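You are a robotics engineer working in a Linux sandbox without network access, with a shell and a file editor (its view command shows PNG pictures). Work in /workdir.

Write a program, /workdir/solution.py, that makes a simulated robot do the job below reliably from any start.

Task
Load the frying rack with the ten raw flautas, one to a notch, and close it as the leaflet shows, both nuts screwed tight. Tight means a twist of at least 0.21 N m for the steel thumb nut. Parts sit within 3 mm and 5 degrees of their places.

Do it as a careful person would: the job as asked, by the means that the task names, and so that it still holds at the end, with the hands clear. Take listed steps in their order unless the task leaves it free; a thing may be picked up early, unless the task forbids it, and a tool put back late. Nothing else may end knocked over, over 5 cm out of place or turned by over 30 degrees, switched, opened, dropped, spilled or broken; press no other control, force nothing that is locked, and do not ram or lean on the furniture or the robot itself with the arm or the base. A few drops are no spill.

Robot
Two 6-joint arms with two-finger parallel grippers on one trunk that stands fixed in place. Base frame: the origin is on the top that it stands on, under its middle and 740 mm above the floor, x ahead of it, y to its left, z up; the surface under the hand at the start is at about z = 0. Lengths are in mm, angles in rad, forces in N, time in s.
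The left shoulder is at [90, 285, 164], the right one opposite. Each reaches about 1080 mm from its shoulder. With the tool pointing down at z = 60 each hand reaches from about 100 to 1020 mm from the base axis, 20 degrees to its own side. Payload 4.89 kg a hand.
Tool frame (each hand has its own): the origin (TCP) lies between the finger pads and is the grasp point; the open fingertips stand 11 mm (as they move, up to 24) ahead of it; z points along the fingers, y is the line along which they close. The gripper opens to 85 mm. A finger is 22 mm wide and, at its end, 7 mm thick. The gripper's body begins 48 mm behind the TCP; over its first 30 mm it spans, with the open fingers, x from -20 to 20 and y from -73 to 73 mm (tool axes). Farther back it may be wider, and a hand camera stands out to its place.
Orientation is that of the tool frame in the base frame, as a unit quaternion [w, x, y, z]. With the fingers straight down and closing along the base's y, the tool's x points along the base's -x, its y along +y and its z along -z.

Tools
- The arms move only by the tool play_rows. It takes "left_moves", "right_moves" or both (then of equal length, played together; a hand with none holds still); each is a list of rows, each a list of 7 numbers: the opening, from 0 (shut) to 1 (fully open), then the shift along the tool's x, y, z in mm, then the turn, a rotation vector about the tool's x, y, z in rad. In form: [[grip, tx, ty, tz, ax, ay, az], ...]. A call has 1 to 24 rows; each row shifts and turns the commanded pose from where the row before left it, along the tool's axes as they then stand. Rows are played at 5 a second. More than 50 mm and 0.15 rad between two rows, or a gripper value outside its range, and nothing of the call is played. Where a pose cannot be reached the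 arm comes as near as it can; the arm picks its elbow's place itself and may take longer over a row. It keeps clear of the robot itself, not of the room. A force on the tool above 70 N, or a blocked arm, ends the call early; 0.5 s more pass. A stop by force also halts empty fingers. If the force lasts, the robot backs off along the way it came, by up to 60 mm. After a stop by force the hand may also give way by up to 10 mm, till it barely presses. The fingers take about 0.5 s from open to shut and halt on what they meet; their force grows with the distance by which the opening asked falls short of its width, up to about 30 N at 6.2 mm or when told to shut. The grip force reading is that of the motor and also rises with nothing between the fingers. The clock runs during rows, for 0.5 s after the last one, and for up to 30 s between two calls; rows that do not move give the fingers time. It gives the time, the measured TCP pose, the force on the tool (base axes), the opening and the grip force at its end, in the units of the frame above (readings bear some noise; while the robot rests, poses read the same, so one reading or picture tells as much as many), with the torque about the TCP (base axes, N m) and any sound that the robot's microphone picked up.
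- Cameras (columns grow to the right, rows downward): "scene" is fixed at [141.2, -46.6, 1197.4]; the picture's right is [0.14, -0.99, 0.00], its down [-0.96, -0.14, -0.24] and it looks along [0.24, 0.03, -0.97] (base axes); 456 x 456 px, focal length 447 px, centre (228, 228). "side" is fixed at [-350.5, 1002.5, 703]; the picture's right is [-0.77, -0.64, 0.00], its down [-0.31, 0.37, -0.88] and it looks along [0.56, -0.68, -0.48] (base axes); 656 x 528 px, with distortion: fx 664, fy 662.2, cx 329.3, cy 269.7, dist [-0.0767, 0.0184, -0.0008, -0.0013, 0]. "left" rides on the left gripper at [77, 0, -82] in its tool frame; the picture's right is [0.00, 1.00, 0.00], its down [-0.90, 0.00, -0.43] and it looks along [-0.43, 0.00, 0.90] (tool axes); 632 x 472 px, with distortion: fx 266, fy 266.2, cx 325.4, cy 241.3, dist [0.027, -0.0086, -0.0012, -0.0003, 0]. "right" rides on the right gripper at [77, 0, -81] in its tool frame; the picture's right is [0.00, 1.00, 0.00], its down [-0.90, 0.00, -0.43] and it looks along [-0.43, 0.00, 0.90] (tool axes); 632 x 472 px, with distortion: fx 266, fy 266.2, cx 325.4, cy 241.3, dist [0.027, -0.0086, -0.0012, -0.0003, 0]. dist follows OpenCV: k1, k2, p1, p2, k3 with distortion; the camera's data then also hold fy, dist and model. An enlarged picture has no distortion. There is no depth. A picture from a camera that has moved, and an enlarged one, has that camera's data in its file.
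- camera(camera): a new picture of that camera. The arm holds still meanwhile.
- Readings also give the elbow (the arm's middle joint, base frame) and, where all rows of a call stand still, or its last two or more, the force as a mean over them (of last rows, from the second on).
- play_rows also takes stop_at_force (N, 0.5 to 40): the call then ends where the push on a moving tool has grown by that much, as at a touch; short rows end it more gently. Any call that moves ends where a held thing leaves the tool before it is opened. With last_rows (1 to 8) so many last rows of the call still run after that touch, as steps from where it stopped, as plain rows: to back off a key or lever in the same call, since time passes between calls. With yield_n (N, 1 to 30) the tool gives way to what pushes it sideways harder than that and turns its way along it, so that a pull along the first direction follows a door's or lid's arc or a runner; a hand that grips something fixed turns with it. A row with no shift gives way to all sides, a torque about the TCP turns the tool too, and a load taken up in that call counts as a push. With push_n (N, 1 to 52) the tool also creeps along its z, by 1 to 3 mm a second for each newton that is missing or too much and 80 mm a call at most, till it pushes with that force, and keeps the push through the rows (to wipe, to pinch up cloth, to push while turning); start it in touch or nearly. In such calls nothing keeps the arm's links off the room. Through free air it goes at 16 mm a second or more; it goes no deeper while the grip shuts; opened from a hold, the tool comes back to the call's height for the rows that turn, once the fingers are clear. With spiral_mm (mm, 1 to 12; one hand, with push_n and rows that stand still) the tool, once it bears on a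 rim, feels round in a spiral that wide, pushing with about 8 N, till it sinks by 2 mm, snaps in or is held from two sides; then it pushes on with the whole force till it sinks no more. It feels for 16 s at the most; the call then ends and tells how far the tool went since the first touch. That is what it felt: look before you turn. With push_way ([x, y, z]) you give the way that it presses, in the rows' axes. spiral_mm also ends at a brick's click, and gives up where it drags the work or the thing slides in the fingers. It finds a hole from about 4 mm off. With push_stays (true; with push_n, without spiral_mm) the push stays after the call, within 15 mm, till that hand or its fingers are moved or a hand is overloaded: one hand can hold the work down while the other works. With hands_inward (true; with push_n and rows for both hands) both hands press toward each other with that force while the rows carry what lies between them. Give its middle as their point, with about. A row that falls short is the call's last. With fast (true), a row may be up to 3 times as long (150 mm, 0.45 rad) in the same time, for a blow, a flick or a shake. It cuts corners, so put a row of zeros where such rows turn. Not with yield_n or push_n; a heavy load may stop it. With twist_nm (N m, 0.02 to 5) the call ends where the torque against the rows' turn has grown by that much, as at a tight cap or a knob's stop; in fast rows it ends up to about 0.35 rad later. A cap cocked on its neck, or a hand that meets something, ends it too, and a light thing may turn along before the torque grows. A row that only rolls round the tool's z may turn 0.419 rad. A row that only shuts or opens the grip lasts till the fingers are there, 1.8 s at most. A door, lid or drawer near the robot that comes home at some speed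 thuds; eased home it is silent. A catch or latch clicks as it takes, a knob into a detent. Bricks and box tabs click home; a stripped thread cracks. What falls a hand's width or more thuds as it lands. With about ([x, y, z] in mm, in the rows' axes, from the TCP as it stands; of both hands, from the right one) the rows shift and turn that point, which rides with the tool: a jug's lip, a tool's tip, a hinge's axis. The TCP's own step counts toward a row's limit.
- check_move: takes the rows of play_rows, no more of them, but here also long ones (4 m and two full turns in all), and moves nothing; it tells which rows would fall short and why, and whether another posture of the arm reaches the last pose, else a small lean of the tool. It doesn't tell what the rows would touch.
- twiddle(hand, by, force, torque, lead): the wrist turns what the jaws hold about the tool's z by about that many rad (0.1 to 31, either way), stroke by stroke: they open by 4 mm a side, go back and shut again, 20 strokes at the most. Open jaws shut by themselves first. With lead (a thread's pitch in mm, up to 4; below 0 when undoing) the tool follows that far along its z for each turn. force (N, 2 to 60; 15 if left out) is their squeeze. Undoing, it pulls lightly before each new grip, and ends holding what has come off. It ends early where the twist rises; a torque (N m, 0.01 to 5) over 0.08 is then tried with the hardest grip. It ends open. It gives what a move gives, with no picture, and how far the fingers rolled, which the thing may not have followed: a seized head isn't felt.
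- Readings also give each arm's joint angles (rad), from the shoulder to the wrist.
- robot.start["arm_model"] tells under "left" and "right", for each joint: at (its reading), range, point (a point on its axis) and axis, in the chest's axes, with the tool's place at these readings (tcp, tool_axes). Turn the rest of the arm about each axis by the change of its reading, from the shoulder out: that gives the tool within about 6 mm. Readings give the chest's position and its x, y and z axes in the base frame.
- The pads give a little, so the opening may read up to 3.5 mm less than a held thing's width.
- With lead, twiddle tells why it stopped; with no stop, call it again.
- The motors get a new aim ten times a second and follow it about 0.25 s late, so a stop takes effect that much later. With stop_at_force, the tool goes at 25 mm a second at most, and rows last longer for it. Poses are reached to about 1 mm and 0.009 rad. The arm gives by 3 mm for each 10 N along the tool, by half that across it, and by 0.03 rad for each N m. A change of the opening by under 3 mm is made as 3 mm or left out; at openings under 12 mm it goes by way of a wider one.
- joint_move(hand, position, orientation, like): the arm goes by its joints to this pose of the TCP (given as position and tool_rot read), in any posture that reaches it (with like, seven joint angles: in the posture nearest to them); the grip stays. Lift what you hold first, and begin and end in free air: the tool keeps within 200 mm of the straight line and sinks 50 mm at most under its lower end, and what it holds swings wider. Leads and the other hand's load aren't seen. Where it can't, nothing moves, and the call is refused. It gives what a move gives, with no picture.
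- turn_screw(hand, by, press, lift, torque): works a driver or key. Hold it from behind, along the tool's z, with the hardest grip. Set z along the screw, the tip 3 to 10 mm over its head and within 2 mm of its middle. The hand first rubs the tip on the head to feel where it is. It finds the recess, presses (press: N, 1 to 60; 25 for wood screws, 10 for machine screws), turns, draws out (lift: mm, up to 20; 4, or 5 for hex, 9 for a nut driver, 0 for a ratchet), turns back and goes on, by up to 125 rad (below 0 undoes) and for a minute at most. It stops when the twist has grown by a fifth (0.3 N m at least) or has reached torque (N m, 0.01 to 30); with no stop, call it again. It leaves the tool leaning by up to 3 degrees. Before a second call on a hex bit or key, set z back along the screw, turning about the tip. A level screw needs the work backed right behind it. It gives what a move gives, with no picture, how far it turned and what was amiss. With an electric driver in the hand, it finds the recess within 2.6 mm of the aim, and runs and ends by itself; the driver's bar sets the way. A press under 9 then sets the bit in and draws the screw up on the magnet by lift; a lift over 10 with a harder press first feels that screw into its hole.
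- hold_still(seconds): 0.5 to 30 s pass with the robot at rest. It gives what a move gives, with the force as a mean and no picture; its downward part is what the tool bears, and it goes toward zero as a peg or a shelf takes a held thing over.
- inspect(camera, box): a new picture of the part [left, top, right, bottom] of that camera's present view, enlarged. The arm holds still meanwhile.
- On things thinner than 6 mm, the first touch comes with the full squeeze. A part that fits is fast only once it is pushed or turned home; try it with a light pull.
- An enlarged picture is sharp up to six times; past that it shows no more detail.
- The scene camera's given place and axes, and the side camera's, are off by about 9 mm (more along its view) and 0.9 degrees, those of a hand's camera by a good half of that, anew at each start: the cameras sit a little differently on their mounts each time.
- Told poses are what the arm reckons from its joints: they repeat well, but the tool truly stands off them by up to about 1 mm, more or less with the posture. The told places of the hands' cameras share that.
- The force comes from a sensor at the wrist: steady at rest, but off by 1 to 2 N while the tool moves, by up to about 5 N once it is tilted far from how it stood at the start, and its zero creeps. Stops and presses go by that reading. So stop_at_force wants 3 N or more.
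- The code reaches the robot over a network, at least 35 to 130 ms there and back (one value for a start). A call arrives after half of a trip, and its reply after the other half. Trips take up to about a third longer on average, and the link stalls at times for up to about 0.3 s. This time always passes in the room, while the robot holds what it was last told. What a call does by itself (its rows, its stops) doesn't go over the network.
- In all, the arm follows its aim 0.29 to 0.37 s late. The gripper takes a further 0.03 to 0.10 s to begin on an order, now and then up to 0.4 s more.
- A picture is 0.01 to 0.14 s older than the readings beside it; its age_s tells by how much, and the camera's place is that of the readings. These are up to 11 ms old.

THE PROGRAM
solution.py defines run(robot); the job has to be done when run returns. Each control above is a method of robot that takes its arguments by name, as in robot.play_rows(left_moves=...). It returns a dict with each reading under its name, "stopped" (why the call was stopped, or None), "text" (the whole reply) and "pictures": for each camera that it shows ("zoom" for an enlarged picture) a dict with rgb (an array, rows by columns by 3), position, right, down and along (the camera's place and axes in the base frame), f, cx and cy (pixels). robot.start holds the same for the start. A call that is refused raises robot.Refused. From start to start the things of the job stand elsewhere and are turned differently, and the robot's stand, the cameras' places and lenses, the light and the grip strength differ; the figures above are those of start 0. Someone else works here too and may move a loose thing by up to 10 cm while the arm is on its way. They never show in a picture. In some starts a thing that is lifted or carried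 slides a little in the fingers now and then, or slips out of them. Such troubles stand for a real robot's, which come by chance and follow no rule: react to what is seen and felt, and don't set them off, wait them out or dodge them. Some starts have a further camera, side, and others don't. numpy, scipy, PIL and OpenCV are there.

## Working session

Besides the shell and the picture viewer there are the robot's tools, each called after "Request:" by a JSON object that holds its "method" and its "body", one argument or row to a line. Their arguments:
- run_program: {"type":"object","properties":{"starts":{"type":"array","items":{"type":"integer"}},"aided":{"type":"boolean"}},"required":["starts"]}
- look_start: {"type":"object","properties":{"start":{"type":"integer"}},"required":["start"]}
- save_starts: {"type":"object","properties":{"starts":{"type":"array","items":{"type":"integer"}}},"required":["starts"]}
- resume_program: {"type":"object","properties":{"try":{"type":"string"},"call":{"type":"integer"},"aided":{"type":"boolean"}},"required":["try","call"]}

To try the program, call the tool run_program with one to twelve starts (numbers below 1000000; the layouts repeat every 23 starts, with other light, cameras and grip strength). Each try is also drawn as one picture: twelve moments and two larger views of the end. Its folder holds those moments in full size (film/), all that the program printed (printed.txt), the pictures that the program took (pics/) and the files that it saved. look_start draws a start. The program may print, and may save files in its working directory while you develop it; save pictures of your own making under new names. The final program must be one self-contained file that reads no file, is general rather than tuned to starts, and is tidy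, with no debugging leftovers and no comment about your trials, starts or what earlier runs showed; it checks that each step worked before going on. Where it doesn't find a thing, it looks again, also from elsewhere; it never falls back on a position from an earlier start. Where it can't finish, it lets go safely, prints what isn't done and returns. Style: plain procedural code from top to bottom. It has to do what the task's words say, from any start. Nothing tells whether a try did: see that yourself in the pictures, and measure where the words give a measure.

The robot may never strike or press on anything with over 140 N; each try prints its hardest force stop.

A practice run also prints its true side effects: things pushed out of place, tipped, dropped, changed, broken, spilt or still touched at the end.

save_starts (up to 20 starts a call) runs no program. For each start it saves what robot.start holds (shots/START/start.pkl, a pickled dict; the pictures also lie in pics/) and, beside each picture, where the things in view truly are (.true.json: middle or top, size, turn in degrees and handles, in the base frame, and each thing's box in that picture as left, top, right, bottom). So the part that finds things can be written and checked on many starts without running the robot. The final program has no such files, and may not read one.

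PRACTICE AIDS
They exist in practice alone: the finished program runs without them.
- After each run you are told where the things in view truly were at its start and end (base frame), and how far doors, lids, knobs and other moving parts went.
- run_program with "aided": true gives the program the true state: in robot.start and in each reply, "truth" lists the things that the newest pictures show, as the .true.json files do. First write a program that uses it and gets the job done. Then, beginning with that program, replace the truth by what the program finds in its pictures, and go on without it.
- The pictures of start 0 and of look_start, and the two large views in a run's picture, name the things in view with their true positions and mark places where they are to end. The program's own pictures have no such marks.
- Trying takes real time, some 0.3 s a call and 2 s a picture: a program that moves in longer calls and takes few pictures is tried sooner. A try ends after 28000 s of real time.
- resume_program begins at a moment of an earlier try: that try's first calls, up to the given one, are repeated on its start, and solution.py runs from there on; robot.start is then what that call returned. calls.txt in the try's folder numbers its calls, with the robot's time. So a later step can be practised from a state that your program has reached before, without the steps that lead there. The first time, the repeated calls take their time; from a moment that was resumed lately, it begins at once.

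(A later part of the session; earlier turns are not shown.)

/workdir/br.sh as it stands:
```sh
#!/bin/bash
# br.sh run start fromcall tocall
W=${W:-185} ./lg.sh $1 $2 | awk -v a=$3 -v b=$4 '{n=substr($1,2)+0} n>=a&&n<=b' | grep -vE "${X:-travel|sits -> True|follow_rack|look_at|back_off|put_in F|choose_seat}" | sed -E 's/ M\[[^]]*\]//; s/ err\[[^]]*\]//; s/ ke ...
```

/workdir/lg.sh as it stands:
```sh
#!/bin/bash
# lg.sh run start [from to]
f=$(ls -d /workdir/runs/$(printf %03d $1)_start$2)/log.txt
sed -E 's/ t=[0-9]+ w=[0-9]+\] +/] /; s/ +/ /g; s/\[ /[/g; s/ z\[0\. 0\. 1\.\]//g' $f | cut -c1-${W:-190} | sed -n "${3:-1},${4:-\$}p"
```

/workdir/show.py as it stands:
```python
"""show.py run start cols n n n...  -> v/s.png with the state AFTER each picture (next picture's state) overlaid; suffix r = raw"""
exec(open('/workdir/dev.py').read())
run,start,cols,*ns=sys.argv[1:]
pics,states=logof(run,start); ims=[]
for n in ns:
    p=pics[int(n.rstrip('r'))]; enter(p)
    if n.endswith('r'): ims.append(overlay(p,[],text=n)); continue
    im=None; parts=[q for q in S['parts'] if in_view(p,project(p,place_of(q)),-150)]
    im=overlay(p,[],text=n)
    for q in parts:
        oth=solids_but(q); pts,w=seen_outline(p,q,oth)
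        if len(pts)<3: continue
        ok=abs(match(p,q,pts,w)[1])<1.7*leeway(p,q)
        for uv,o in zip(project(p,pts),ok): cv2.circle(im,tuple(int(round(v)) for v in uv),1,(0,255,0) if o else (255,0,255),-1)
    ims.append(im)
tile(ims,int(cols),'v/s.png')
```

View /workdir/v/a.png

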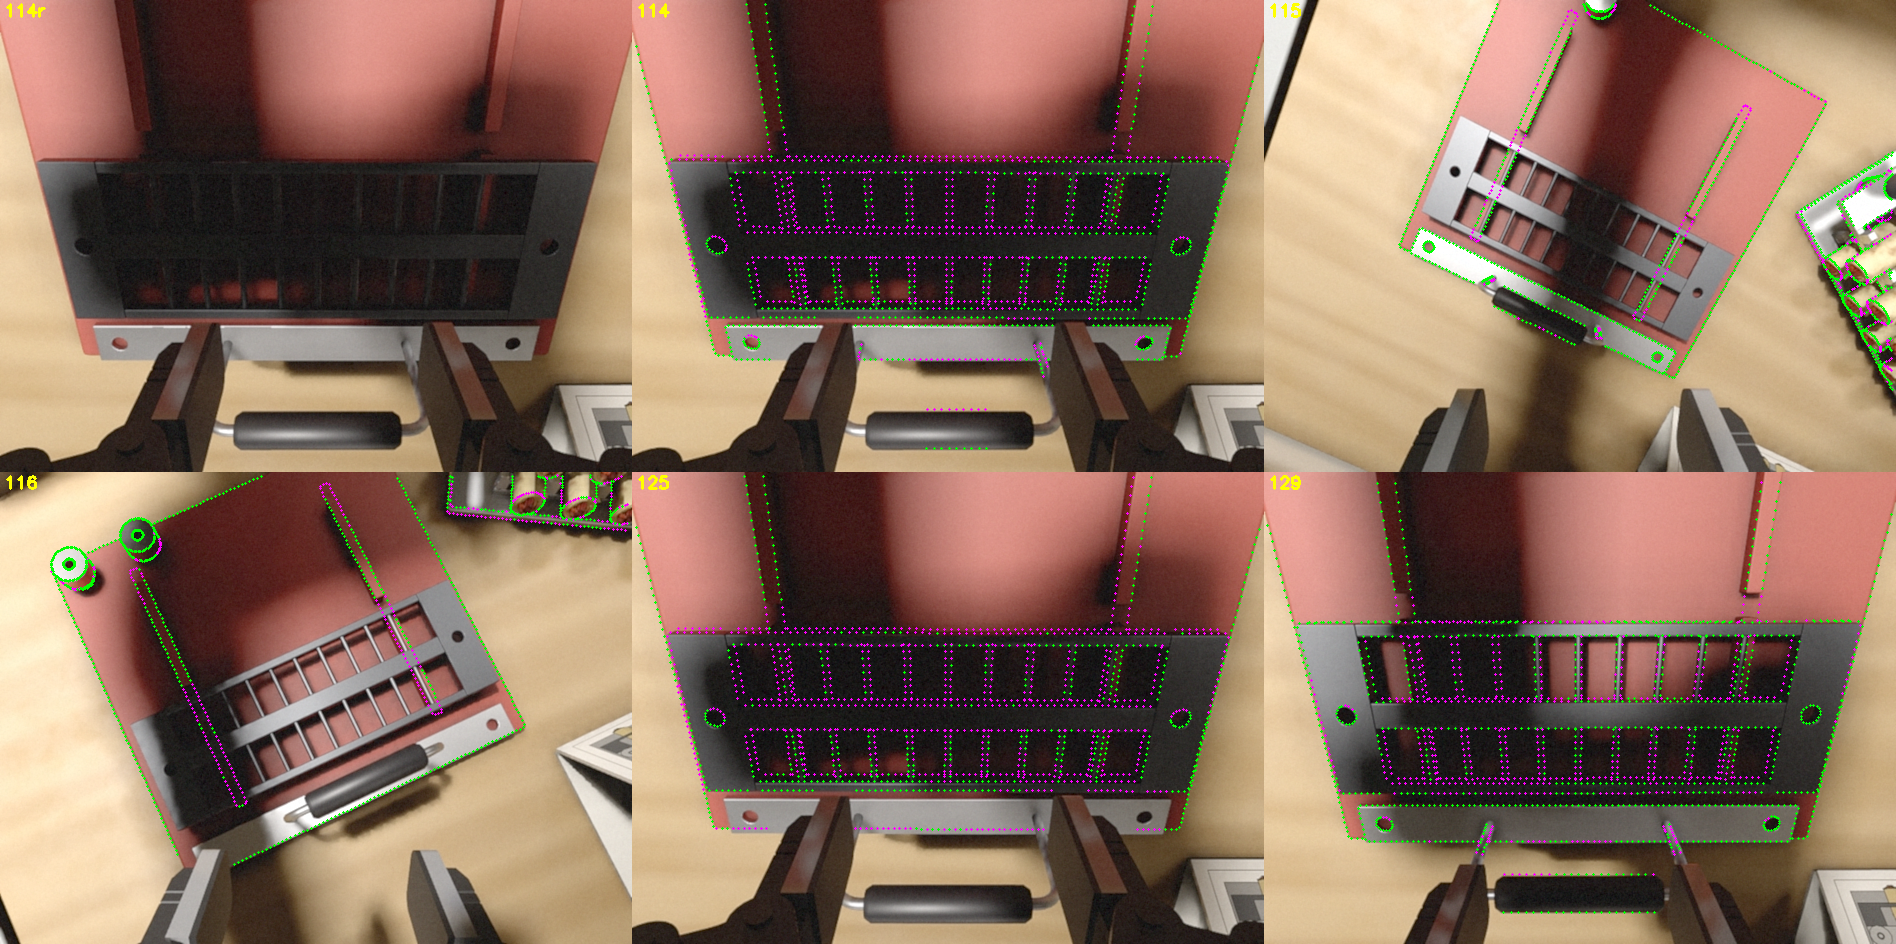

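View /workdir/v/s.png

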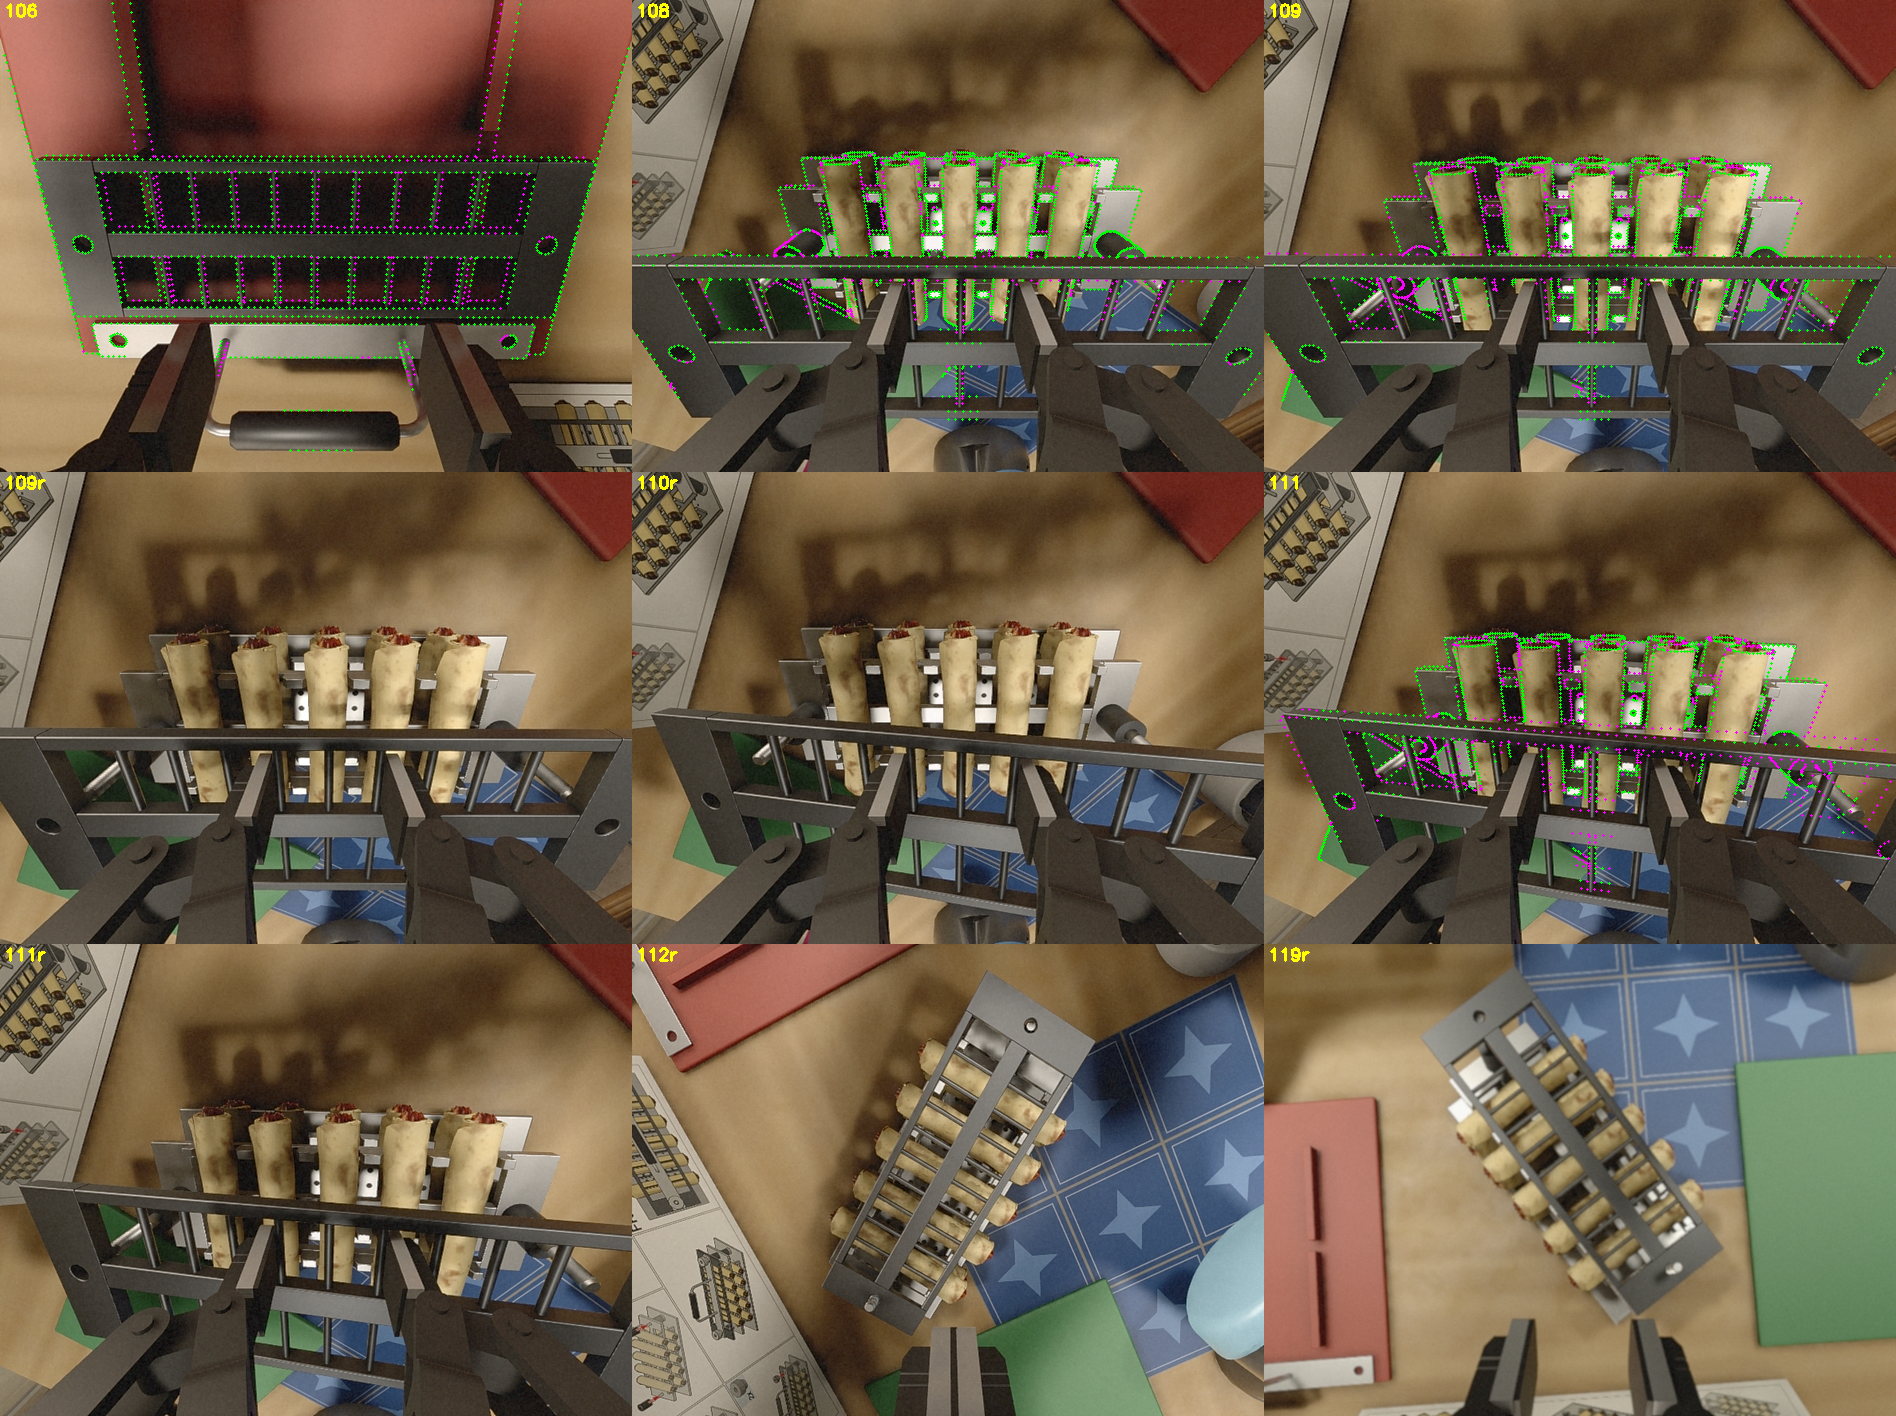

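```bash
cd /workdir && n=$(grep -n "FILL nut" runs/038_start222/log.txt | head -1 | cut -d: -f1); W=230 ./lg.sh 38 222 $n | grep -vE "back_off|put_in F|rub|twiddle|follow_rack" | sed -E 's/ err\[[^]]*\]//; s/ M\[[^]]*\]//' | head -120
```

```text
[635] ==== FILL nut [-122. 0. 108.5]
[636] sits -> True handle L0.69 [0.3 0.16 -0.55]
[636] ==== FILL nut [-122. 0. 108.5]
[637] set_opening -> 42 None at [349.3 20.5 246.4] F[-0.2 -0.5 -0.2] w41.9 g0.0
[643] choose_grip -> right [nut[237.8 -373.1 22.5] yaw-0.0 L0.73, T[244.5 -371.3 41.7] yaw0.26 lean[-0.08 0.29], 27]
[645] travel -> T[281.6 -361.4 165.9] yaw0.26 lean[-0.08 0.29]
[646] refit -> True [pic131] nut[238.3 -373.3 20.9] yaw-0.0 L0.94
[647] feel -> False at [257.8 -367.9 82.7] F[0.3 0.2 0.3] w41.9 g0.0
[648] refit -> True [pic131, pic132] nut[238.3 -373. 22.4] yaw0.1 L0.72
[650] feel -> False at [244.9 -371.1 41.6] F[0. 0.3 0.1] w41.9 g0.1
[651] set_opening -> 0 None at [245. -371.1 42.2] F[-0.5 -0.1 0.9] w26.1 g38.8
[652] set_down
[653] look_in_hand -> True pic133 [0.67 0.02 21.12] rot[291. -0. -957.] kept 0.83 slid 0.86 [0.25 0.02 21.81]
[656] travel -> T[304.8 -489.8 94. ] yaw-0.79 lean[0.21 0.21]
[657] feel -> False at [304.4 -489.4 40.3] F[0.5 0.4 0.5] w26.1 g38.6
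[658] feel -> True at [304.5 -489.5 34.2] F[0.1 0.1 1.3] w26.1 g38.3
[659] set_opening -> 36 None at [304.5 -489.5 34.1] F[0. -0.3 0.7] w36.0 g0.1
[660] ==== FILL nut [-122. 0. 108.5]
[661] set_opening -> 42 None at [318.6 -504.1 101.3] F[-0.2 0.3 0. ] w41.9 g0.1
[662] choose_grip -> right [nut[299.8 -484.8 14.1] yaw-45.0 z[0. -0. 1.] L0.72, T[299.8 -484.8 34.3] yaw-0.79 lean[-0. -0.], 27]
[664] travel -> T[299.8 -484.8 164.3] yaw-0.79 lean[-0. -0.]
[665] refit -> True [pic134] nut[299.9 -484.4 13.6] yaw-45.0 z[0. -0. 1.] L0.90
[666] feel -> False at [299.6 -484.9 79.9] F[-0.4 -0.3 0.5] w41.9 g0.1
[667] refit -> True [pic134, pic135] nut[299.6 -484.5 14.1] yaw-45.0 z[0. -0. 1.] L0.81
[669] feel -> False at [299.3 -484.6 34.7] F[0.1 -0.3 0.6] w41.9 g0.1
[670] set_opening -> 0 None at [299.3 -484.6 34.8] F[-0.1 -0.4 0.1] w26.1 g39.6
[672] choose_seat -> [F[-122. 0. 108.5], 0]
[674] travel -> T[231.3 -12.3 191.9] yaw0.53 lean[0. -0.]
[675] look_in_hand -> True pic136 [-0.33 0.08 20.75] rot[-1. -0. -1000.] kept 0.75 slid 0.74 [-0.67 0.08 21.23]
[676] feel -> False at [230.4 -13. 161.6] F[0.2 -0.1 -0.7] w26.1 g38.7
[677] look_in_hand -> True pic137 [-0.39 0.09 20.78] rot[-3. -0. -1000.] kept 0.83 slid 0.82 [-0.56 0.09 21.04]
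[679] feel -> False at [230.6 -12.5 151.1] F[-0.8 0.9 0.9] w26.1 g39.1
[680] feel -> False at [230.5 -12.6 145.8] F[-0.1 0.3 -0.5] w26.1 g39.1
[681] feel -> False at [230.5 -12.6 142. ] F[-0.1 0.2 -0.6] w26.1 g39.4
[682] feel -> True at [230.3 -12.4 137.5] F[-0.2 0. 0.8] w26.1 g38.8
[682] slide_down -> height 7.6
[682] ==== FILL nut [-122. 0. 108.5]
[684] screw_on -> rise 4.5 stopped False tight None L0.82
[684] ==== FILL nut [-122. 0. 108.5]
[685] set_opening -> 42 None at [230.2 -12. 199.7] F[-0.2 -0.5 -0.8] w41.9 g0.2
[688] feel -> False at [230.3 -12.5 133.1] F[0.2 -0.6 0.8] w41.9 g0.0
[690] screw_on -> rise 0.0 stopped False tight None L0.87
[690] ==== FILL nut [-122. 0. 108.5]
[691] set_opening -> 42 None at [230. -14.2 200.5] F[-0.4 -0.5 -0.4] w41.9 g0.1
[694] feel -> False at [230.1 -13.2 129.4] F[0. -0.4 0.5] w41.9 g0.1
[696] screw_on -> rise 0.4 stopped True tight None L0.85
[696] ==== FILL nut [-122. 0. 108.5]
[697] set_opening -> 42 None at [230.2 -13.6 200.3] F[-0.2 -0.5 -0.1] w41.9 g0.1
[698] screw_on -> rise -0.0 stopped True tight True L0.88
[698] ==== FILL nut [122. 0. 108.5]
[700] travel -> T[430. -480. 330.] yaw0.00 lean[0. -0.]
[700] choose_grip -> left None
[700] drag nut[531.8 -50.3 22.2] yaw-65.6 z[-0.99 0.02 -0.1 ] L0.50
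[700] forget nut[531.8 -50.3 22.2] yaw-65.6 z[-0.99 0.02 -0.1 ] L0.50
[701] set_opening -> 0 None at [429.9 -479.5 331. ] F[0.1 0.2 0.3] w0.0 g20.3
[702] set_opening -> 0 None at [428.7 480.2 330.7] F[0. -0.4 1.2] w0.0 g31.2
[702] ==== FILL nut [122. 0. 108.5]
[705] travel -> T[512.3 -92.2 302.2] yaw-0.84 lean[0.19 0.17]
[706] look_at -> pic141 [480. -50.33 0. ]
[706] candidates -> nut 0: [533. 112. 15.]0.26
[706] candidates -> nut 70: [556. -46. 13.]0.49 [556. -37. 13.]0.48 [534. -42. 14.]0.46 [534. -23. 14.]0.46 [533. -0. 14.]0.45 [556. -18. 14.]0.43 [532. -52. 14.]0.41 [555. -68. 14.]0.41 [533. 12. 14.]0.37 [560. -45. 14.]0.37 [559
[709] travel -> T[475.4 -56.8 118.8] yaw-2.32 lean[0.38 -0.36]
[710] look_at -> pic142 [533.82 1.24 18.26]
[710] candidates -> nut 4.2557570465504: 
[710] candidates -> nut 34.2557570465504: [562. 7. 14.]0.47 [546. -14. 9.]0.28 [545. -18. 15.]0.27 [544. -52. 14.]0.26
[710] note nut[533.8 1.2 18.3] yaw-70.5 z[-0.99 0.03 -0.16] L0.58 -> True ['nut[541.1 -10.9 15.3] yaw-102.9 z[-1. -0.03 0.06] L0.39', 'nut[538.5 -12.2 15.3] yaw144.0 z[-0.97 -0.03 0.24] L0.38']
[712] travel -> T[430. 480. 330.] yaw0.00 lean[0. -0.]
[712] choose_grip -> left None
[712] drag nut[533. 5.8 25.2] yaw-45.2 z[-0.98 0.02 -0.19] L0.50
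[712] forget nut[533. 5.8 25.2] yaw-45.2 z[-0.98 0.02 -0.19] L0.50
[713] set_opening -> 0 None at [430. -479.4 331. ] F[0. 0.1 0.2] w0.0 g20.5
[714] set_opening -> 0 None at [430.4 480.2 329.3] F[0.2 -0.4 1.4] w0.0 g30.8
[714] ==== FILL nut [122. 0. 108.5]
[717] travel -> T[514.9 -33.9 302.2] yaw-0.78 lean[0.18 0.18]
[718] look_at -> pic143 [480. 5.81 0. ]
[718] candidates -> nut 0: 
[718] candidates -> nut 70: [532. -45. 14.]0.50 [533. -4. 14.]0.50 [561. -36. 14.]0.47 [556. -9. 14.]0.46 [556. -20. 13.]0.46 [534. 6. 14.]0.46 [533. -70. 14.]0.43 [532. -92. 14.]0.42 [532. -54. 14.]0.40 [560. -34. 14.]0.38 [560. 
[721] travel -> T[474.7 -61.7 118. ] yaw-2.33 lean[0.38 -0.36]
[722] look_at -> pic144 [533.51 -4.05 17.47]
[722] candidates -> nut 3.469101398028272: 
[722] candidates -> nut 33.46910139802827: [547. 5. 14.]0.40 [541. -18. 14.]0.38 [549. -8. 13.]0.38 [559. 7. 14.]0.34 [543. -56. 7.]0.32 [542. -56. 13.]0.29 [544. -8. 6.]0.28 [542. -20. 16.]0.25
[722] note nut[533.5 -4. 17.5] yaw73.3 z[-0.99 0.01 -0.14] L0.67 -> True ['nut[534.7 -16.1 19.8] yaw-33.2 z[-0.96 -0.01 -0.29] L0.42', 'nut[534.9 -18.9 19.1] yaw38.9 z[-0.96 -0. -0.29] L0.54']
[724] travel -> T[430. 480. 330.] yaw0.00 lean[0. -0.]
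[724] choose_grip -> left None
[724] drag nut[533.3 -3.9 18.4] yaw-75.2 z[-0.99 0.01 -0.14] L0.60
[724] forget nut[533.3 -3.9 18.4] yaw-75.2 z[-0.99 0.01 -0.14] L0.60
[725] set_opening -> 0 None at [429.9 -479.5 331. ] F[0.1 0.6 -0.1] w0.0 g20.5
[726] set_opening -> 0 None at [431.7 480.3 329.7] F[0.2 -0.6 1.3] w0.0 g30.8
[726] ==== FILL nut [122. 0. 108.5]
[729] travel -> T[514.4 -44.1 302.2] yaw-0.79 lean[0.18 0.18]
[730] look_at -> pic145 [480. -3.94 0. ]
[730] candidates -> nut 0: [533. -87. 14.]0.31
[733] travel -> T[468.6 -141.8 115.4] yaw-2.42 lean[0.34 -0.39]
[734] look_at -> pic146 [532.52 -89.9 14.86]
[734] candidates -> nut 0.8598652670936673: 
[734] candidates -> nut 30.859865267093667: [551. -88. 15.]0.42 [545. -52. 13.]0.39 [549. -44. 14.]0.39 [545. -54. 17.]0.33 [537. -60. 15.]0.30 [545. -82. 15.]0.30 [560. -66. 14.]0.29 [546. -83. 14.]0.27
[734] look_at -> None [532.52 -89.9 14.86]
[734] look_at -> None [532.52 -89.9 14.86]
[734] note nut[532.5 -89.9 14.9] yaw52.5 z[-0.98 0.07 -0.16] L0.50 -> False ['nut[532.4 -85.2 19. ] yaw-51.5 z[-0.98 0.02 -0.2 ] L0.41', 'nut[544.3 -75. 12.2] yaw48.3 z[-0.97 0.01 -0.23] L0.32']
[734] candidates -> nut 70: [532. -52. 14.]0.52 [533. -44. 14.]0.50 [556. -21. 14.]0.47 [556. -8. 13.]0.47 [532. -91. 14.]0.46 [533. -4. 14.]0.46 [533. -80. 13.]0.44 [533. 7. 14.]0.43 [559. -1. 14.]0.42 [560. -11. 14.]0.37 [560. -
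[737] travel -> T[470.7 -105.8 116.8] yaw-2.38 lean[0.36 -0.38]
[738] look_at -> pic147 [532.53 -51.37 16.26]
[738] candidates -> nut 2.255509095652485: 
[738] candidates -> nut 32.255509095652485: [541. -85. 13.]0.41 [541. -63. 14.]0.37 [541. -57. 14.]0.31 [546. -59. 16.]0.29 [543. -55. 7.]0.28 [542. -53. 13.]0.28 [544. -85. 14.]0.28 [544. -41. 16.]0.28 [555. -39. 14.]0.26
[738] note nut[532.5 -51.4 16.3] yaw74.0 z[-0.99 0.03 -0.12] L0.68 -> True ['nut[544.9 -54.8 8.8] yaw3.6 z[-0.25 0.42 0.87] L0.29', 'nut[543.1 -54.7 13.8] yaw-2.0 z[-0.29 -0.21 0.93] L0.30']
[740] travel -> T[430. 480. 330.] yaw0.00 lean[0. -0.]
[740] choose_grip -> left None
[740] drag nut[532.9 -51.4 18.4] yaw-72.0 z[-0.98 0.02 -0.18] L0.62
[740] forget nut[532.9 -51.4 18.4] yaw-72.0 z[-0.98 0.02 -0.18] L0.62
[741] set_opening -> 0 None at [429.9 -479.4 331. ] F[0.1 0.3 0. ] w0.0 g20.2
[742] set_opening -> 0 None at [430.9 480.2 329.3] F[0.6 -0.1 1.4] w0.0 g31.6
[742] ==== FILL nut [122. 0. 108.5]
[745] travel -> T[512.2 -93.3 302.2] yaw-0.84 lean[0.19 0.17]
[746] look_at -> pic148 [480. -51.43 0. ]
[746] candidates -> nut 0: [529. 100. 14.]0.30
[746] candidates -> nut 70: [533. -62. 14.]0.50 [561. -30. 15.]0.49 [562. -64. 14.]0.49 [562. -16. 15.]0.47 [533. -77. 13.]0.45 [533. 1. 15.]0.44 [534. 11. 14.]0.43 [556. -45. 13.]0.43 [534. 24. 14.]0.42 [559. -67. 15.]0.38 [533. 
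[749] travel -> T[470.9 -116. 119. ] yaw-2.39 lean[0.35 -0.38]
[750] look_at -> pic149 [533.23 -62.21 18.42]
[750] candidates -> nut 4.423580689161014: 
[750] candidates -> nut 34.423580689161014: [545. -32. 13.]0.39 [562. -28. 14.]0.35 [546. -63. 16.]0.29 [554. -38. 14.]0.29 [542. -55. 14.]0.29
```

```bash
cd /workdir && grep -n -B14 -A8 "can't get" runs/038_start215/log.txt | cut -c1-210 | head -60; grep -n -i "reach" runs/038_start215/calls.txt | head
```

```text
(no output)
```

```bash
cd /workdir && W=230 ./lg.sh 38 222 1 | grep -E "nut" | grep -vE "travel" | head -24;  W=230 ./lg.sh 38 222 | awk '{n=substr($1,2)+0} n>=880&&n<=975' | grep -E "note|choose_grip|FILL|look_at" | tail -22; grep -n -B12 -A6 "sent" runs/038_start215/log.txt | cut -c1-210 | head -60; grep -n back_off runs/038_start215/log.txt
```

```text
[46] candidates -> nut 0: [238. -373. 22.]0.73 [144. -308. 6.]0.47 [239. -374. 16.]0.41 [205. -218. 6.]0.40 [204. -213. 15.]0.36 [205. -218. 14.]0.35 [182. -174. 16.]0.31 [291. -340. 28.]0.31 [104. -383. 13.]0.30 [238. -372. 23.]0
[63] candidates -> nut 0: [145. -546. 13.]0.28 [94. -546. 13.]0.27
[67] candidates -> nut 0: [240. -111. 15.]0.37 [239. -111. 22.]0.31 [281. -34. 21.]0.29 [268. -36. 36.]0.26
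[71] candidates -> nut 0: 
[75] candidates -> nut 0: [361. -155. 50.]0.31 [385. -18. 25.]0.26
[83] candidates -> nut 0: 
[87] candidates -> nut 0: 
[91] candidates -> nut 0: [501. -387. 21.]0.30 [529. -545. 14.]0.26
[99] candidates -> nut 7.345301364404577: 
[99] candidates -> nut 37.34530136440458: [460. -360. 37.]0.28
[99] note nut[501.8 -385.7 21.3] yaw-82.0 z[1. -0.07 0.04] L0.49 -> False ['nut[501.4 -379.6 7. ] yaw-51.7 z[0.98 -0.09 0.17] L0.30', 'nut[501.1 -381.3 11.1] yaw52.4 z[0.98 -0.09 0.17] L0.16']
[103] candidates -> nut 0: [532. -62. 14.]0.44 [495. -216. 105.]0.33 [303. -46. 29.]0.28 [319. -29. 21.]0.26
[107] candidates -> nut 2.196127074362124: [530. -51. 13.]0.53
[107] candidates -> nut 32.196127074362124: [531. -30. 13.]0.60 [543. -37. 12.]0.56 [538. -44. 16.]0.47 [531. -21. 12.]0.35 [541. -64. 14.]0.34 [544. -59. 14.]0.34 [541. -54. 6.]0.31 [542. -65. 15.]0.29 [541. -77. 7.]0.28 [541. -6
[107] note nut[532.8 -60.3 16.2] yaw72.9 z[-0.99 0.01 -0.14] L0.54 -> True ['nut[531.8 -50.3 22.2] yaw-65.6 z[-0.99 0.02 -0.1 ] L0.50', 'nut[531.5 -52.3 23.8] yaw64.3 z[-0.99 0.02 -0.1 ] L0.41']
[635] ==== FILL nut [-122. 0. 108.5]
[636] ==== FILL nut [-122. 0. 108.5]
[643] choose_grip -> right [nut[237.8 -373.1 22.5] yaw-0.0 L0.73, T[244.5 -371.3 41.7] yaw0.26 lean[-0.08 0.29], 27]
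[646] refit -> True [pic131] nut[238.3 -373.3 20.9] yaw-0.0 L0.94
[648] refit -> True [pic131, pic132] nut[238.3 -373. 22.4] yaw0.1 L0.72
[660] ==== FILL nut [-122. 0. 108.5]
[662] choose_grip -> right [nut[299.8 -484.8 14.1] yaw-45.0 z[0. -0. 1.] L0.72, T[299.8 -484.8 34.3] yaw-0.79 lean[-0. -0.], 27]
[665] refit -> True [pic134] nut[299.9 -484.4 13.6] yaw-45.0 z[0. -0. 1.] L0.90
[667] refit -> True [pic134, pic135] nut[299.6 -484.5 14.1] yaw-45.0 z[0. -0. 1.] L0.81
[896] look_at -> pic175 [332.58 52.34 0. ]
[900] look_at -> pic176 [303.01 -23.72 92.16]
[900] note nut[303. -23.7 92.2] yaw136.1 z[-0.95 -0.24 0.2 ] L0.45 -> False ['nut[299.5 -22.2 89.1] yaw-53.1 z[-0.94 -0.34 -0.11] L0.21', 'nut[301.5 -23.6 94.2] yaw36.0 z[-0.94 -0.18 -0.27] L0.17']
[904] look_at -> pic177 [480. 167.34 0. ]
[908] look_at -> pic178 [327.91 161.18 15.33]
[908] note nut[327.9 161.2 15.3] yaw148.5 z[0. 0.98 0.17] L0.52 -> False ['nut[327.3 161.7 12.4] yaw23.9 z[0.01 0.98 0.19] L0.24', 'nut[327.5 166.4 13.9] yaw59.6 z[0.11 0.86 0.5 ] L0.21']
[912] look_at -> pic179 [480. -292.66 0. ]
[916] look_at -> pic180 [480. -62.66 0. ]
[920] look_at -> pic181 [389.43 52.64 111.64]
[920] note nut[389.4 52.6 111.6] yaw37.0 z[0.27 -0.94 -0.22] L0.44 -> False ['nut[388.6 55.6 115.4] yaw-4.0 z[-0. -1. 0.03] L0.11', 'nut[382.1 49.7 115.4] yaw36.9 z[0.27 -0.94 -0.22] L0.04']
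[924] look_at -> pic182 [332.58 -407.66 0. ]
[930] look_at -> pic183 [332.58 282.34 0. ]
[934] look_at -> pic184 [242.83 167.38 14.04]
[934] note nut[242.8 167.4 14. ] yaw-31.2 z[-0. 0.96 -0.27] L0.57 -> False ['nut[248.4 173.5 8.7] yaw-36.1 z[-0. 0.96 -0.28] L0.16', 'nut[242.9 171.3 10.3] yaw15.9 z[-0. 0.99 0.12] L0.18']
[938] look_at -> pic185 [227.46 260.31 16.19]
[938] note nut[227.5 260.3 16.2] yaw129.2 z[-0.96 -0. 0.28] L0.50 -> False ['nut[221.3 268.1 17.1] yaw-0.5 z[-0.01 1. -0.01] L0.14', 'nut[218.7 259.8 12.3] yaw66.4 z[-0.28 0.66 0.69] L0.13']
[944] look_at -> pic186 [132.48 -62.66 0. ]
[950] look_at -> pic187 [332.58 -177.66 0. ]
[954] look_at -> pic188 [151.97 -299.41 13.7 ]
[954] note nut[152. -299.4 13.7] yaw47.2 z[0.36 0.5 0.79] L0.47 -> True ['nut[145.3 -308.1 14.2] yaw0.3 z[0.01 0.02 1. ] L0.76', 'nut[145.3 -308.1 14.2] yaw0.3 z[0.01 0.01 1. ] L0.76']
[956] choose_grip -> right [nut[145.3 -308.1 14.1] yaw0.1 L0.76, T[145.3 -296.9 31.5] yaw1.57 lean[-0.5 0. ], 27]
[974] ==== FILL nut [122. 0. 108.5]
337:[382 t=583 w=842]  back_off
489:[542 t=830 w=1129]  back_off
583:[655 t=984 w=1425]  back_off
736:[823 t=1547 w=2572]  back_off
```

```bash
cd /workdir && W=230 X=zzz ./br.sh 38 215 530 548; W=230 X=zzz ./br.sh 38 215 645 660; grep -n -B1 -A1 "raised" runs/038_start215/log.txt | cut -c1-200; W=230 ./lg.sh 38 222 | awk '{n=substr($1,2)+0} n>=40&&n<=108' | grep -E "look_at|note|candidates -> nut" | cut -c1-200
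```

```text
[530] set_opening -> 30 None at [275.1 -85.4 28.3] F[0.6 -0.4 0.4] w30.0 g0.0
[531] ==== FILL spacer [122. 0. 66.5]
[532] set_opening -> 38 None at [274.7 -85.5 98.1] F[0.7 0.1 -0.9] w38.1 g0.0
[533] choose_grip -> right [spacer[275.3 -85.1 10.3] yaw-180.0 z[0. -1. 0.] L0.94, T[275.3 -96.6 27.7] yaw1.57 lean[0.66 0. ], 22]
[535] travel -> T[275.3 -176.4 130.4] yaw1.57 lean[0.66 0. ]
[536] refit -> True [pic104] spacer[275.3 -84.8 9.8] yaw-179.9 z[0. -1. 0.] L0.90
[537] feel -> False at [274.9 -123.8 62.4] F[-0.1 -0.3 0.8] w38.1 g0.1
[538] refit -> True [pic104, pic105] spacer[275.4 -85.4 10.3] yaw-179.9 z[0. -1. 0.] L0.88
[540] feel -> False at [275.6 -97.2 27.5] F[0.1 0.2 0.4] w38.1 g0.0
[541] set_opening -> 0 None at [275.6 -97.2 27.6] F[0.3 0.1 0.7] w20.4 g20.2
[542] back_off
[544] ==== FILL spacer [122. 0. 66.5]
[545] choose_seat -> [F[122. 0. 66.5], 2]
[545] put_in F[122. 0. 66.5] 2
[548] travel -> T[437.3 -32.7 184.1] yaw-1.06 lean[0.79 0.45]
[646] choose_grip -> right [nut[233.7 -273.8 21.4] yaw0.0 L0.77, T[240.6 -273.8 40.6] yaw0.00 lean[0. 0.3], 27]
[648] travel -> T[279. -273.8 164.8] yaw0.00 lean[0. 0.3]
[649] refit -> True [pic119] nut[233.7 -274.3 21.3] yaw0.0 L0.94
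[650] feel -> False at [254.1 -273.7 84.5] F[0.1 -0.1 0. ] w42.0 g0.0
[651] refit -> True [pic119, pic120] nut[233.7 -274.2 21.5] yaw0.0 L0.87
[653] feel -> False at [241. -273.6 41.5] F[0.8 0. 0.4] w42.0 g0.1
[654] set_opening -> 0 None at [240.9 -273.6 41.5] F[0.3 -0.1 0.1] w27.3 g19.9
[655] STOP stopped in row 4 (right hand): the held thing left the tool; the commanded pose is now the measured one [267.8 -274.3 129.9] [0.4 0.1 -0.4]
[655] back_off
[655] forget nut[260.7 -274.3 109.9] yaw0.0 z[-0. 0. 1.] L0.87
[657] ==== FILL nut [-122. 0. 108.5]
[660] travel -> T[308.5 -246.6 301.1] yaw0.63 lean[-0.15 0.2 ]
334-[382 t=583 w=842]      STOP stopped in row 5 (left hand): the held thing left the tool; the commanded pose is now the measured one [326.9 372.4 170.9] [ 0.7 -1.2 -1.9]
335:[382 t=583 w=842]    travel raised Setback the flauta left the fingers
336:[382 t=583 w=842]  put_in raised Setback the flauta left the fingers
337-[382 t=583 w=842]  back_off
[42] look_at -> pic9 [409.25 -245.14 0. ]
[46] look_at -> pic10 [190. -330. 0.]
[46] candidates -> nut 0: [238. -373. 22.]0.73 [144. -308. 6.]0.47 [239. -374. 16.]0.41 [205. -218. 6.]0.40 [204. -213. 15.]0.36 [205. -218. 14.]0.35 [182. -174. 16.]0.31 [291. -340. 28.]0.31 [104. -3
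[51] look_at -> pic11 [50.23 -334.39 10.46]
[51] note spacer[50.2 -334.4 10.5] yaw-172.2 z[-0.12 0.99 -0.01] L0.67 -> False ['spacer[47.5 -334.4 5.2] yaw-0.2 z[-0.06 1. -0.02] L0.04', 'spacer[49.6 -334.5 8.7] yaw6.8 z[-0.13 0.99 -0.01] L0.04']
[55] look_at -> pic12 [186.42 -169.11 7.82]
[59] look_at -> pic13 [186.42 -169.11 7.82]
[59] note spacer[186.4 -169.1 7.8] yaw-5.9 z[0.99 -0.1 0. ] L0.63 -> True ['spacer[184.2 -169.3 8.4] yaw-96.8 z[0.99 -0.1 -0. ] L0.84', 'spacer[184.2 -169.3 8.5] yaw85.4 z[0.99 -0.1 -0.01] L0.84']
[63] look_at -> pic14 [190. -560. 0.]
[63] candidates -> nut 0: [145. -546. 13.]0.28 [94. -546. 13.]0.27
[67] look_at -> pic15 [190. -100. 0.]
[67] candidates -> nut 0: [240. -111. 15.]0.37 [239. -111. 22.]0.31 [281. -34. 21.]0.29 [268. -36. 36.]0.26
[71] look_at -> pic16 [390.1 -445. 0. ]
[71] candidates -> nut 0: 
[75] look_at -> pic17 [390.1 -215. 0. ]
[75] candidates -> nut 0: [361. -155. 50.]0.31 [385. -18. 25.]0.26
[79] look_at -> pic18 [381.1 -117.45 35.03]
[79] note spacer[381.1 -117.5 35. ] yaw97.8 z[1. 0. -0.07] L0.52 -> False ['spacer[381.8 -117.1 39.3] yaw-91.3 z[1. 0. -0.01] L0.02', 'spacer[381.8 -117.1 39.2] yaw90.0 z[1. 0. 0.] L0.02']
[83] look_at -> pic19 [480. -330. 0.]
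[83] candidates -> nut 0: 
[87] look_at -> pic20 [390.1 -580. 0. ]
[87] candidates -> nut 0: 
[91] look_at -> pic21 [480. -560. 0.]
[91] candidates -> nut 0: [501. -387. 21.]0.30 [529. -545. 14.]0.26
[91] look_at -> None [492.63 -389.4 17.83]
[95] look_at -> pic22 [492.63 -389.4 17.83]
[95] note spacer[492.6 -389.4 17.8] yaw75.8 z[-1. 0.07 -0.05] L0.51 -> False ['spacer[490.6 -383.7 4.6] yaw-85.3 z[-1. -0. -0.02] L0.30', 'spacer[490.2 -383.3 9.4] yaw92.4 z[-1. -0.01 0.01] L0.29']
[95] look_at -> None [501.8 -385.7 21.35]
[95] look_at -> None [501.8 -385.7 21.35]
[99] look_at -> pic23 [501.8 -385.7 21.35]
[99] candidates -> nut 7.345301364404577: 
[99] candidates -> nut 37.34530136440458: [460. -360. 37.]0.28
[99] note nut[501.8 -385.7 21.3] yaw-82.0 z[1. -0.07 0.04] L0.49 -> False ['nut[501.4 -379.6 7. ] yaw-51.7 z[0.98 -0.09 0.17] L0.30', 'nut[501.1 -381.3 11.1] yaw52.4 z[0.98 -0.09 0.17] L0.16']
[103] look_at -> pic24 [480. -100. 0.]
[103] candidates -> nut 0: [532. -62. 14.]0.44 [495. -216. 105.]0.33 [303. -46. 29.]0.28 [319. -29. 21.]0.26
[103] look_at -> None [532.83 -60.32 16.2 ]
[107] look_at -> pic25 [532.83 -60.32 16.2 ]
[107] candidates -> nut 2.196127074362124: [530. -51. 13.]0.53
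[107] candidates -> nut 32.196127074362124: [531. -30. 13.]0.60 [543. -37. 12.]0.56 [538. -44. 16.]0.47 [531. -21. 12.]0.35 [541. -64. 14.]0.34 [544. -59. 14.]0.34 [541. -54. 6.]0.31 [542. -65. 15.]0.
[107] note nut[532.8 -60.3 16.2] yaw72.9 z[-0.99 0.01 -0.14] L0.54 -> True ['nut[531.8 -50.3 22.2] yaw-65.6 z[-0.99 0.02 -0.1 ] L0.50', 'nut[531.5 -52.3 23.8] yaw64.3 z[-0.99 0.02 -0.1 ] L0.41']
```

```bash
cd /workdir && python3 show.py 38 222 3 10r 10 24r 25r 141r 144r 147r 187r 188r; sed -n 541,545p runs/038_start215/calls.txt | cut -c1-400;  W=230 X=zzz ./br.sh 38 215 490 530 | grep -vE "travel|feel"
```

```text
541 829.1 s play_rows
542 830.1 s play_rows
543 830.2 s check_move
544 832.1 s play_rows
545 832.6 s check_move
[490] set_opening -> 30 None at [222. 116.5 95.4] F[1.1 0. -0.4] w30.0 g0.1
[491] ==== FILL spacer [122. 0. 66.5]
[492] follow_rack -> pic97 base[324. 44.8 0.4] yaw-30. L0.86
[492] sits -> True spacer L0.87 [-0.76 0.28 -0.53]
[492] ==== FILL spacer [122. 0. 66.5]
[493] set_opening -> 38 None at [222.3 117.4 192.7] F[1. 0.2 -1. ] w38.1 g0.0
[494] choose_grip -> right [spacer[245.1 -112.8 10.1] yaw82.8 z[0.12 0.99 0. ] L0.83, T[245.1 -112.8 28.9] yaw1.45 lean[0. -0.], 22]
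[497] refit -> True [pic98] spacer[244.9 -112.2 9.6] yaw82.7 z[0.13 0.99 0. ] L0.95
[499] refit -> True [pic98, pic99] spacer[244.8 -112.4 10.2] yaw82.7 z[0.13 0.99 0. ] L0.91
[502] set_opening -> 0 None at [245.3 -113.6 29.5] F[0.2 -0.6 0.5] w20.4 g19.7
[503] set_down
[504] look_in_hand -> True pic100 [-1.17 -0.14 19.28] rot[-1000. 0. -3.]
[510] set_opening -> 30 None at [275.5 -87.2 29.3] F[0.5 0.3 -0.2] w29.7 g0.1
[511] ==== FILL spacer [122. 0. 66.5]
[512] set_opening -> 38 None at [275.7 -86.9 99.7] F[0.2 -0.1 -0.5] w37.5 g0.1
[514] choose_grip -> right [spacer[275.6 -86.1 10. ] yaw-180.0 z[-0. 1. -0.] L0.91, T[275.6 -86.1 28.8] yaw1.57 lean[0. 0.], 22]
[517] refit -> True [pic101] spacer[275.7 -85.9 9.4] yaw179.9 z[0. 1. -0.] L0.94
[519] refit -> True [pic101, pic102] spacer[275.7 -86. 10. ] yaw180.0 z[0. 1. -0.] L0.94
[522] set_opening -> 0 None at [275.6 -86.3 28.1] F[0. -0.1 -0.1] w20.4 g19.5
[523] set_down
[524] look_in_hand -> True pic103 [-0.31 -0.15 18. ] rot[1000. -0. -1.]
[530] set_opening -> 30 None at [275.1 -85.4 28.3] F[0.6 -0.4 0.4] w30.0 g0.0
```

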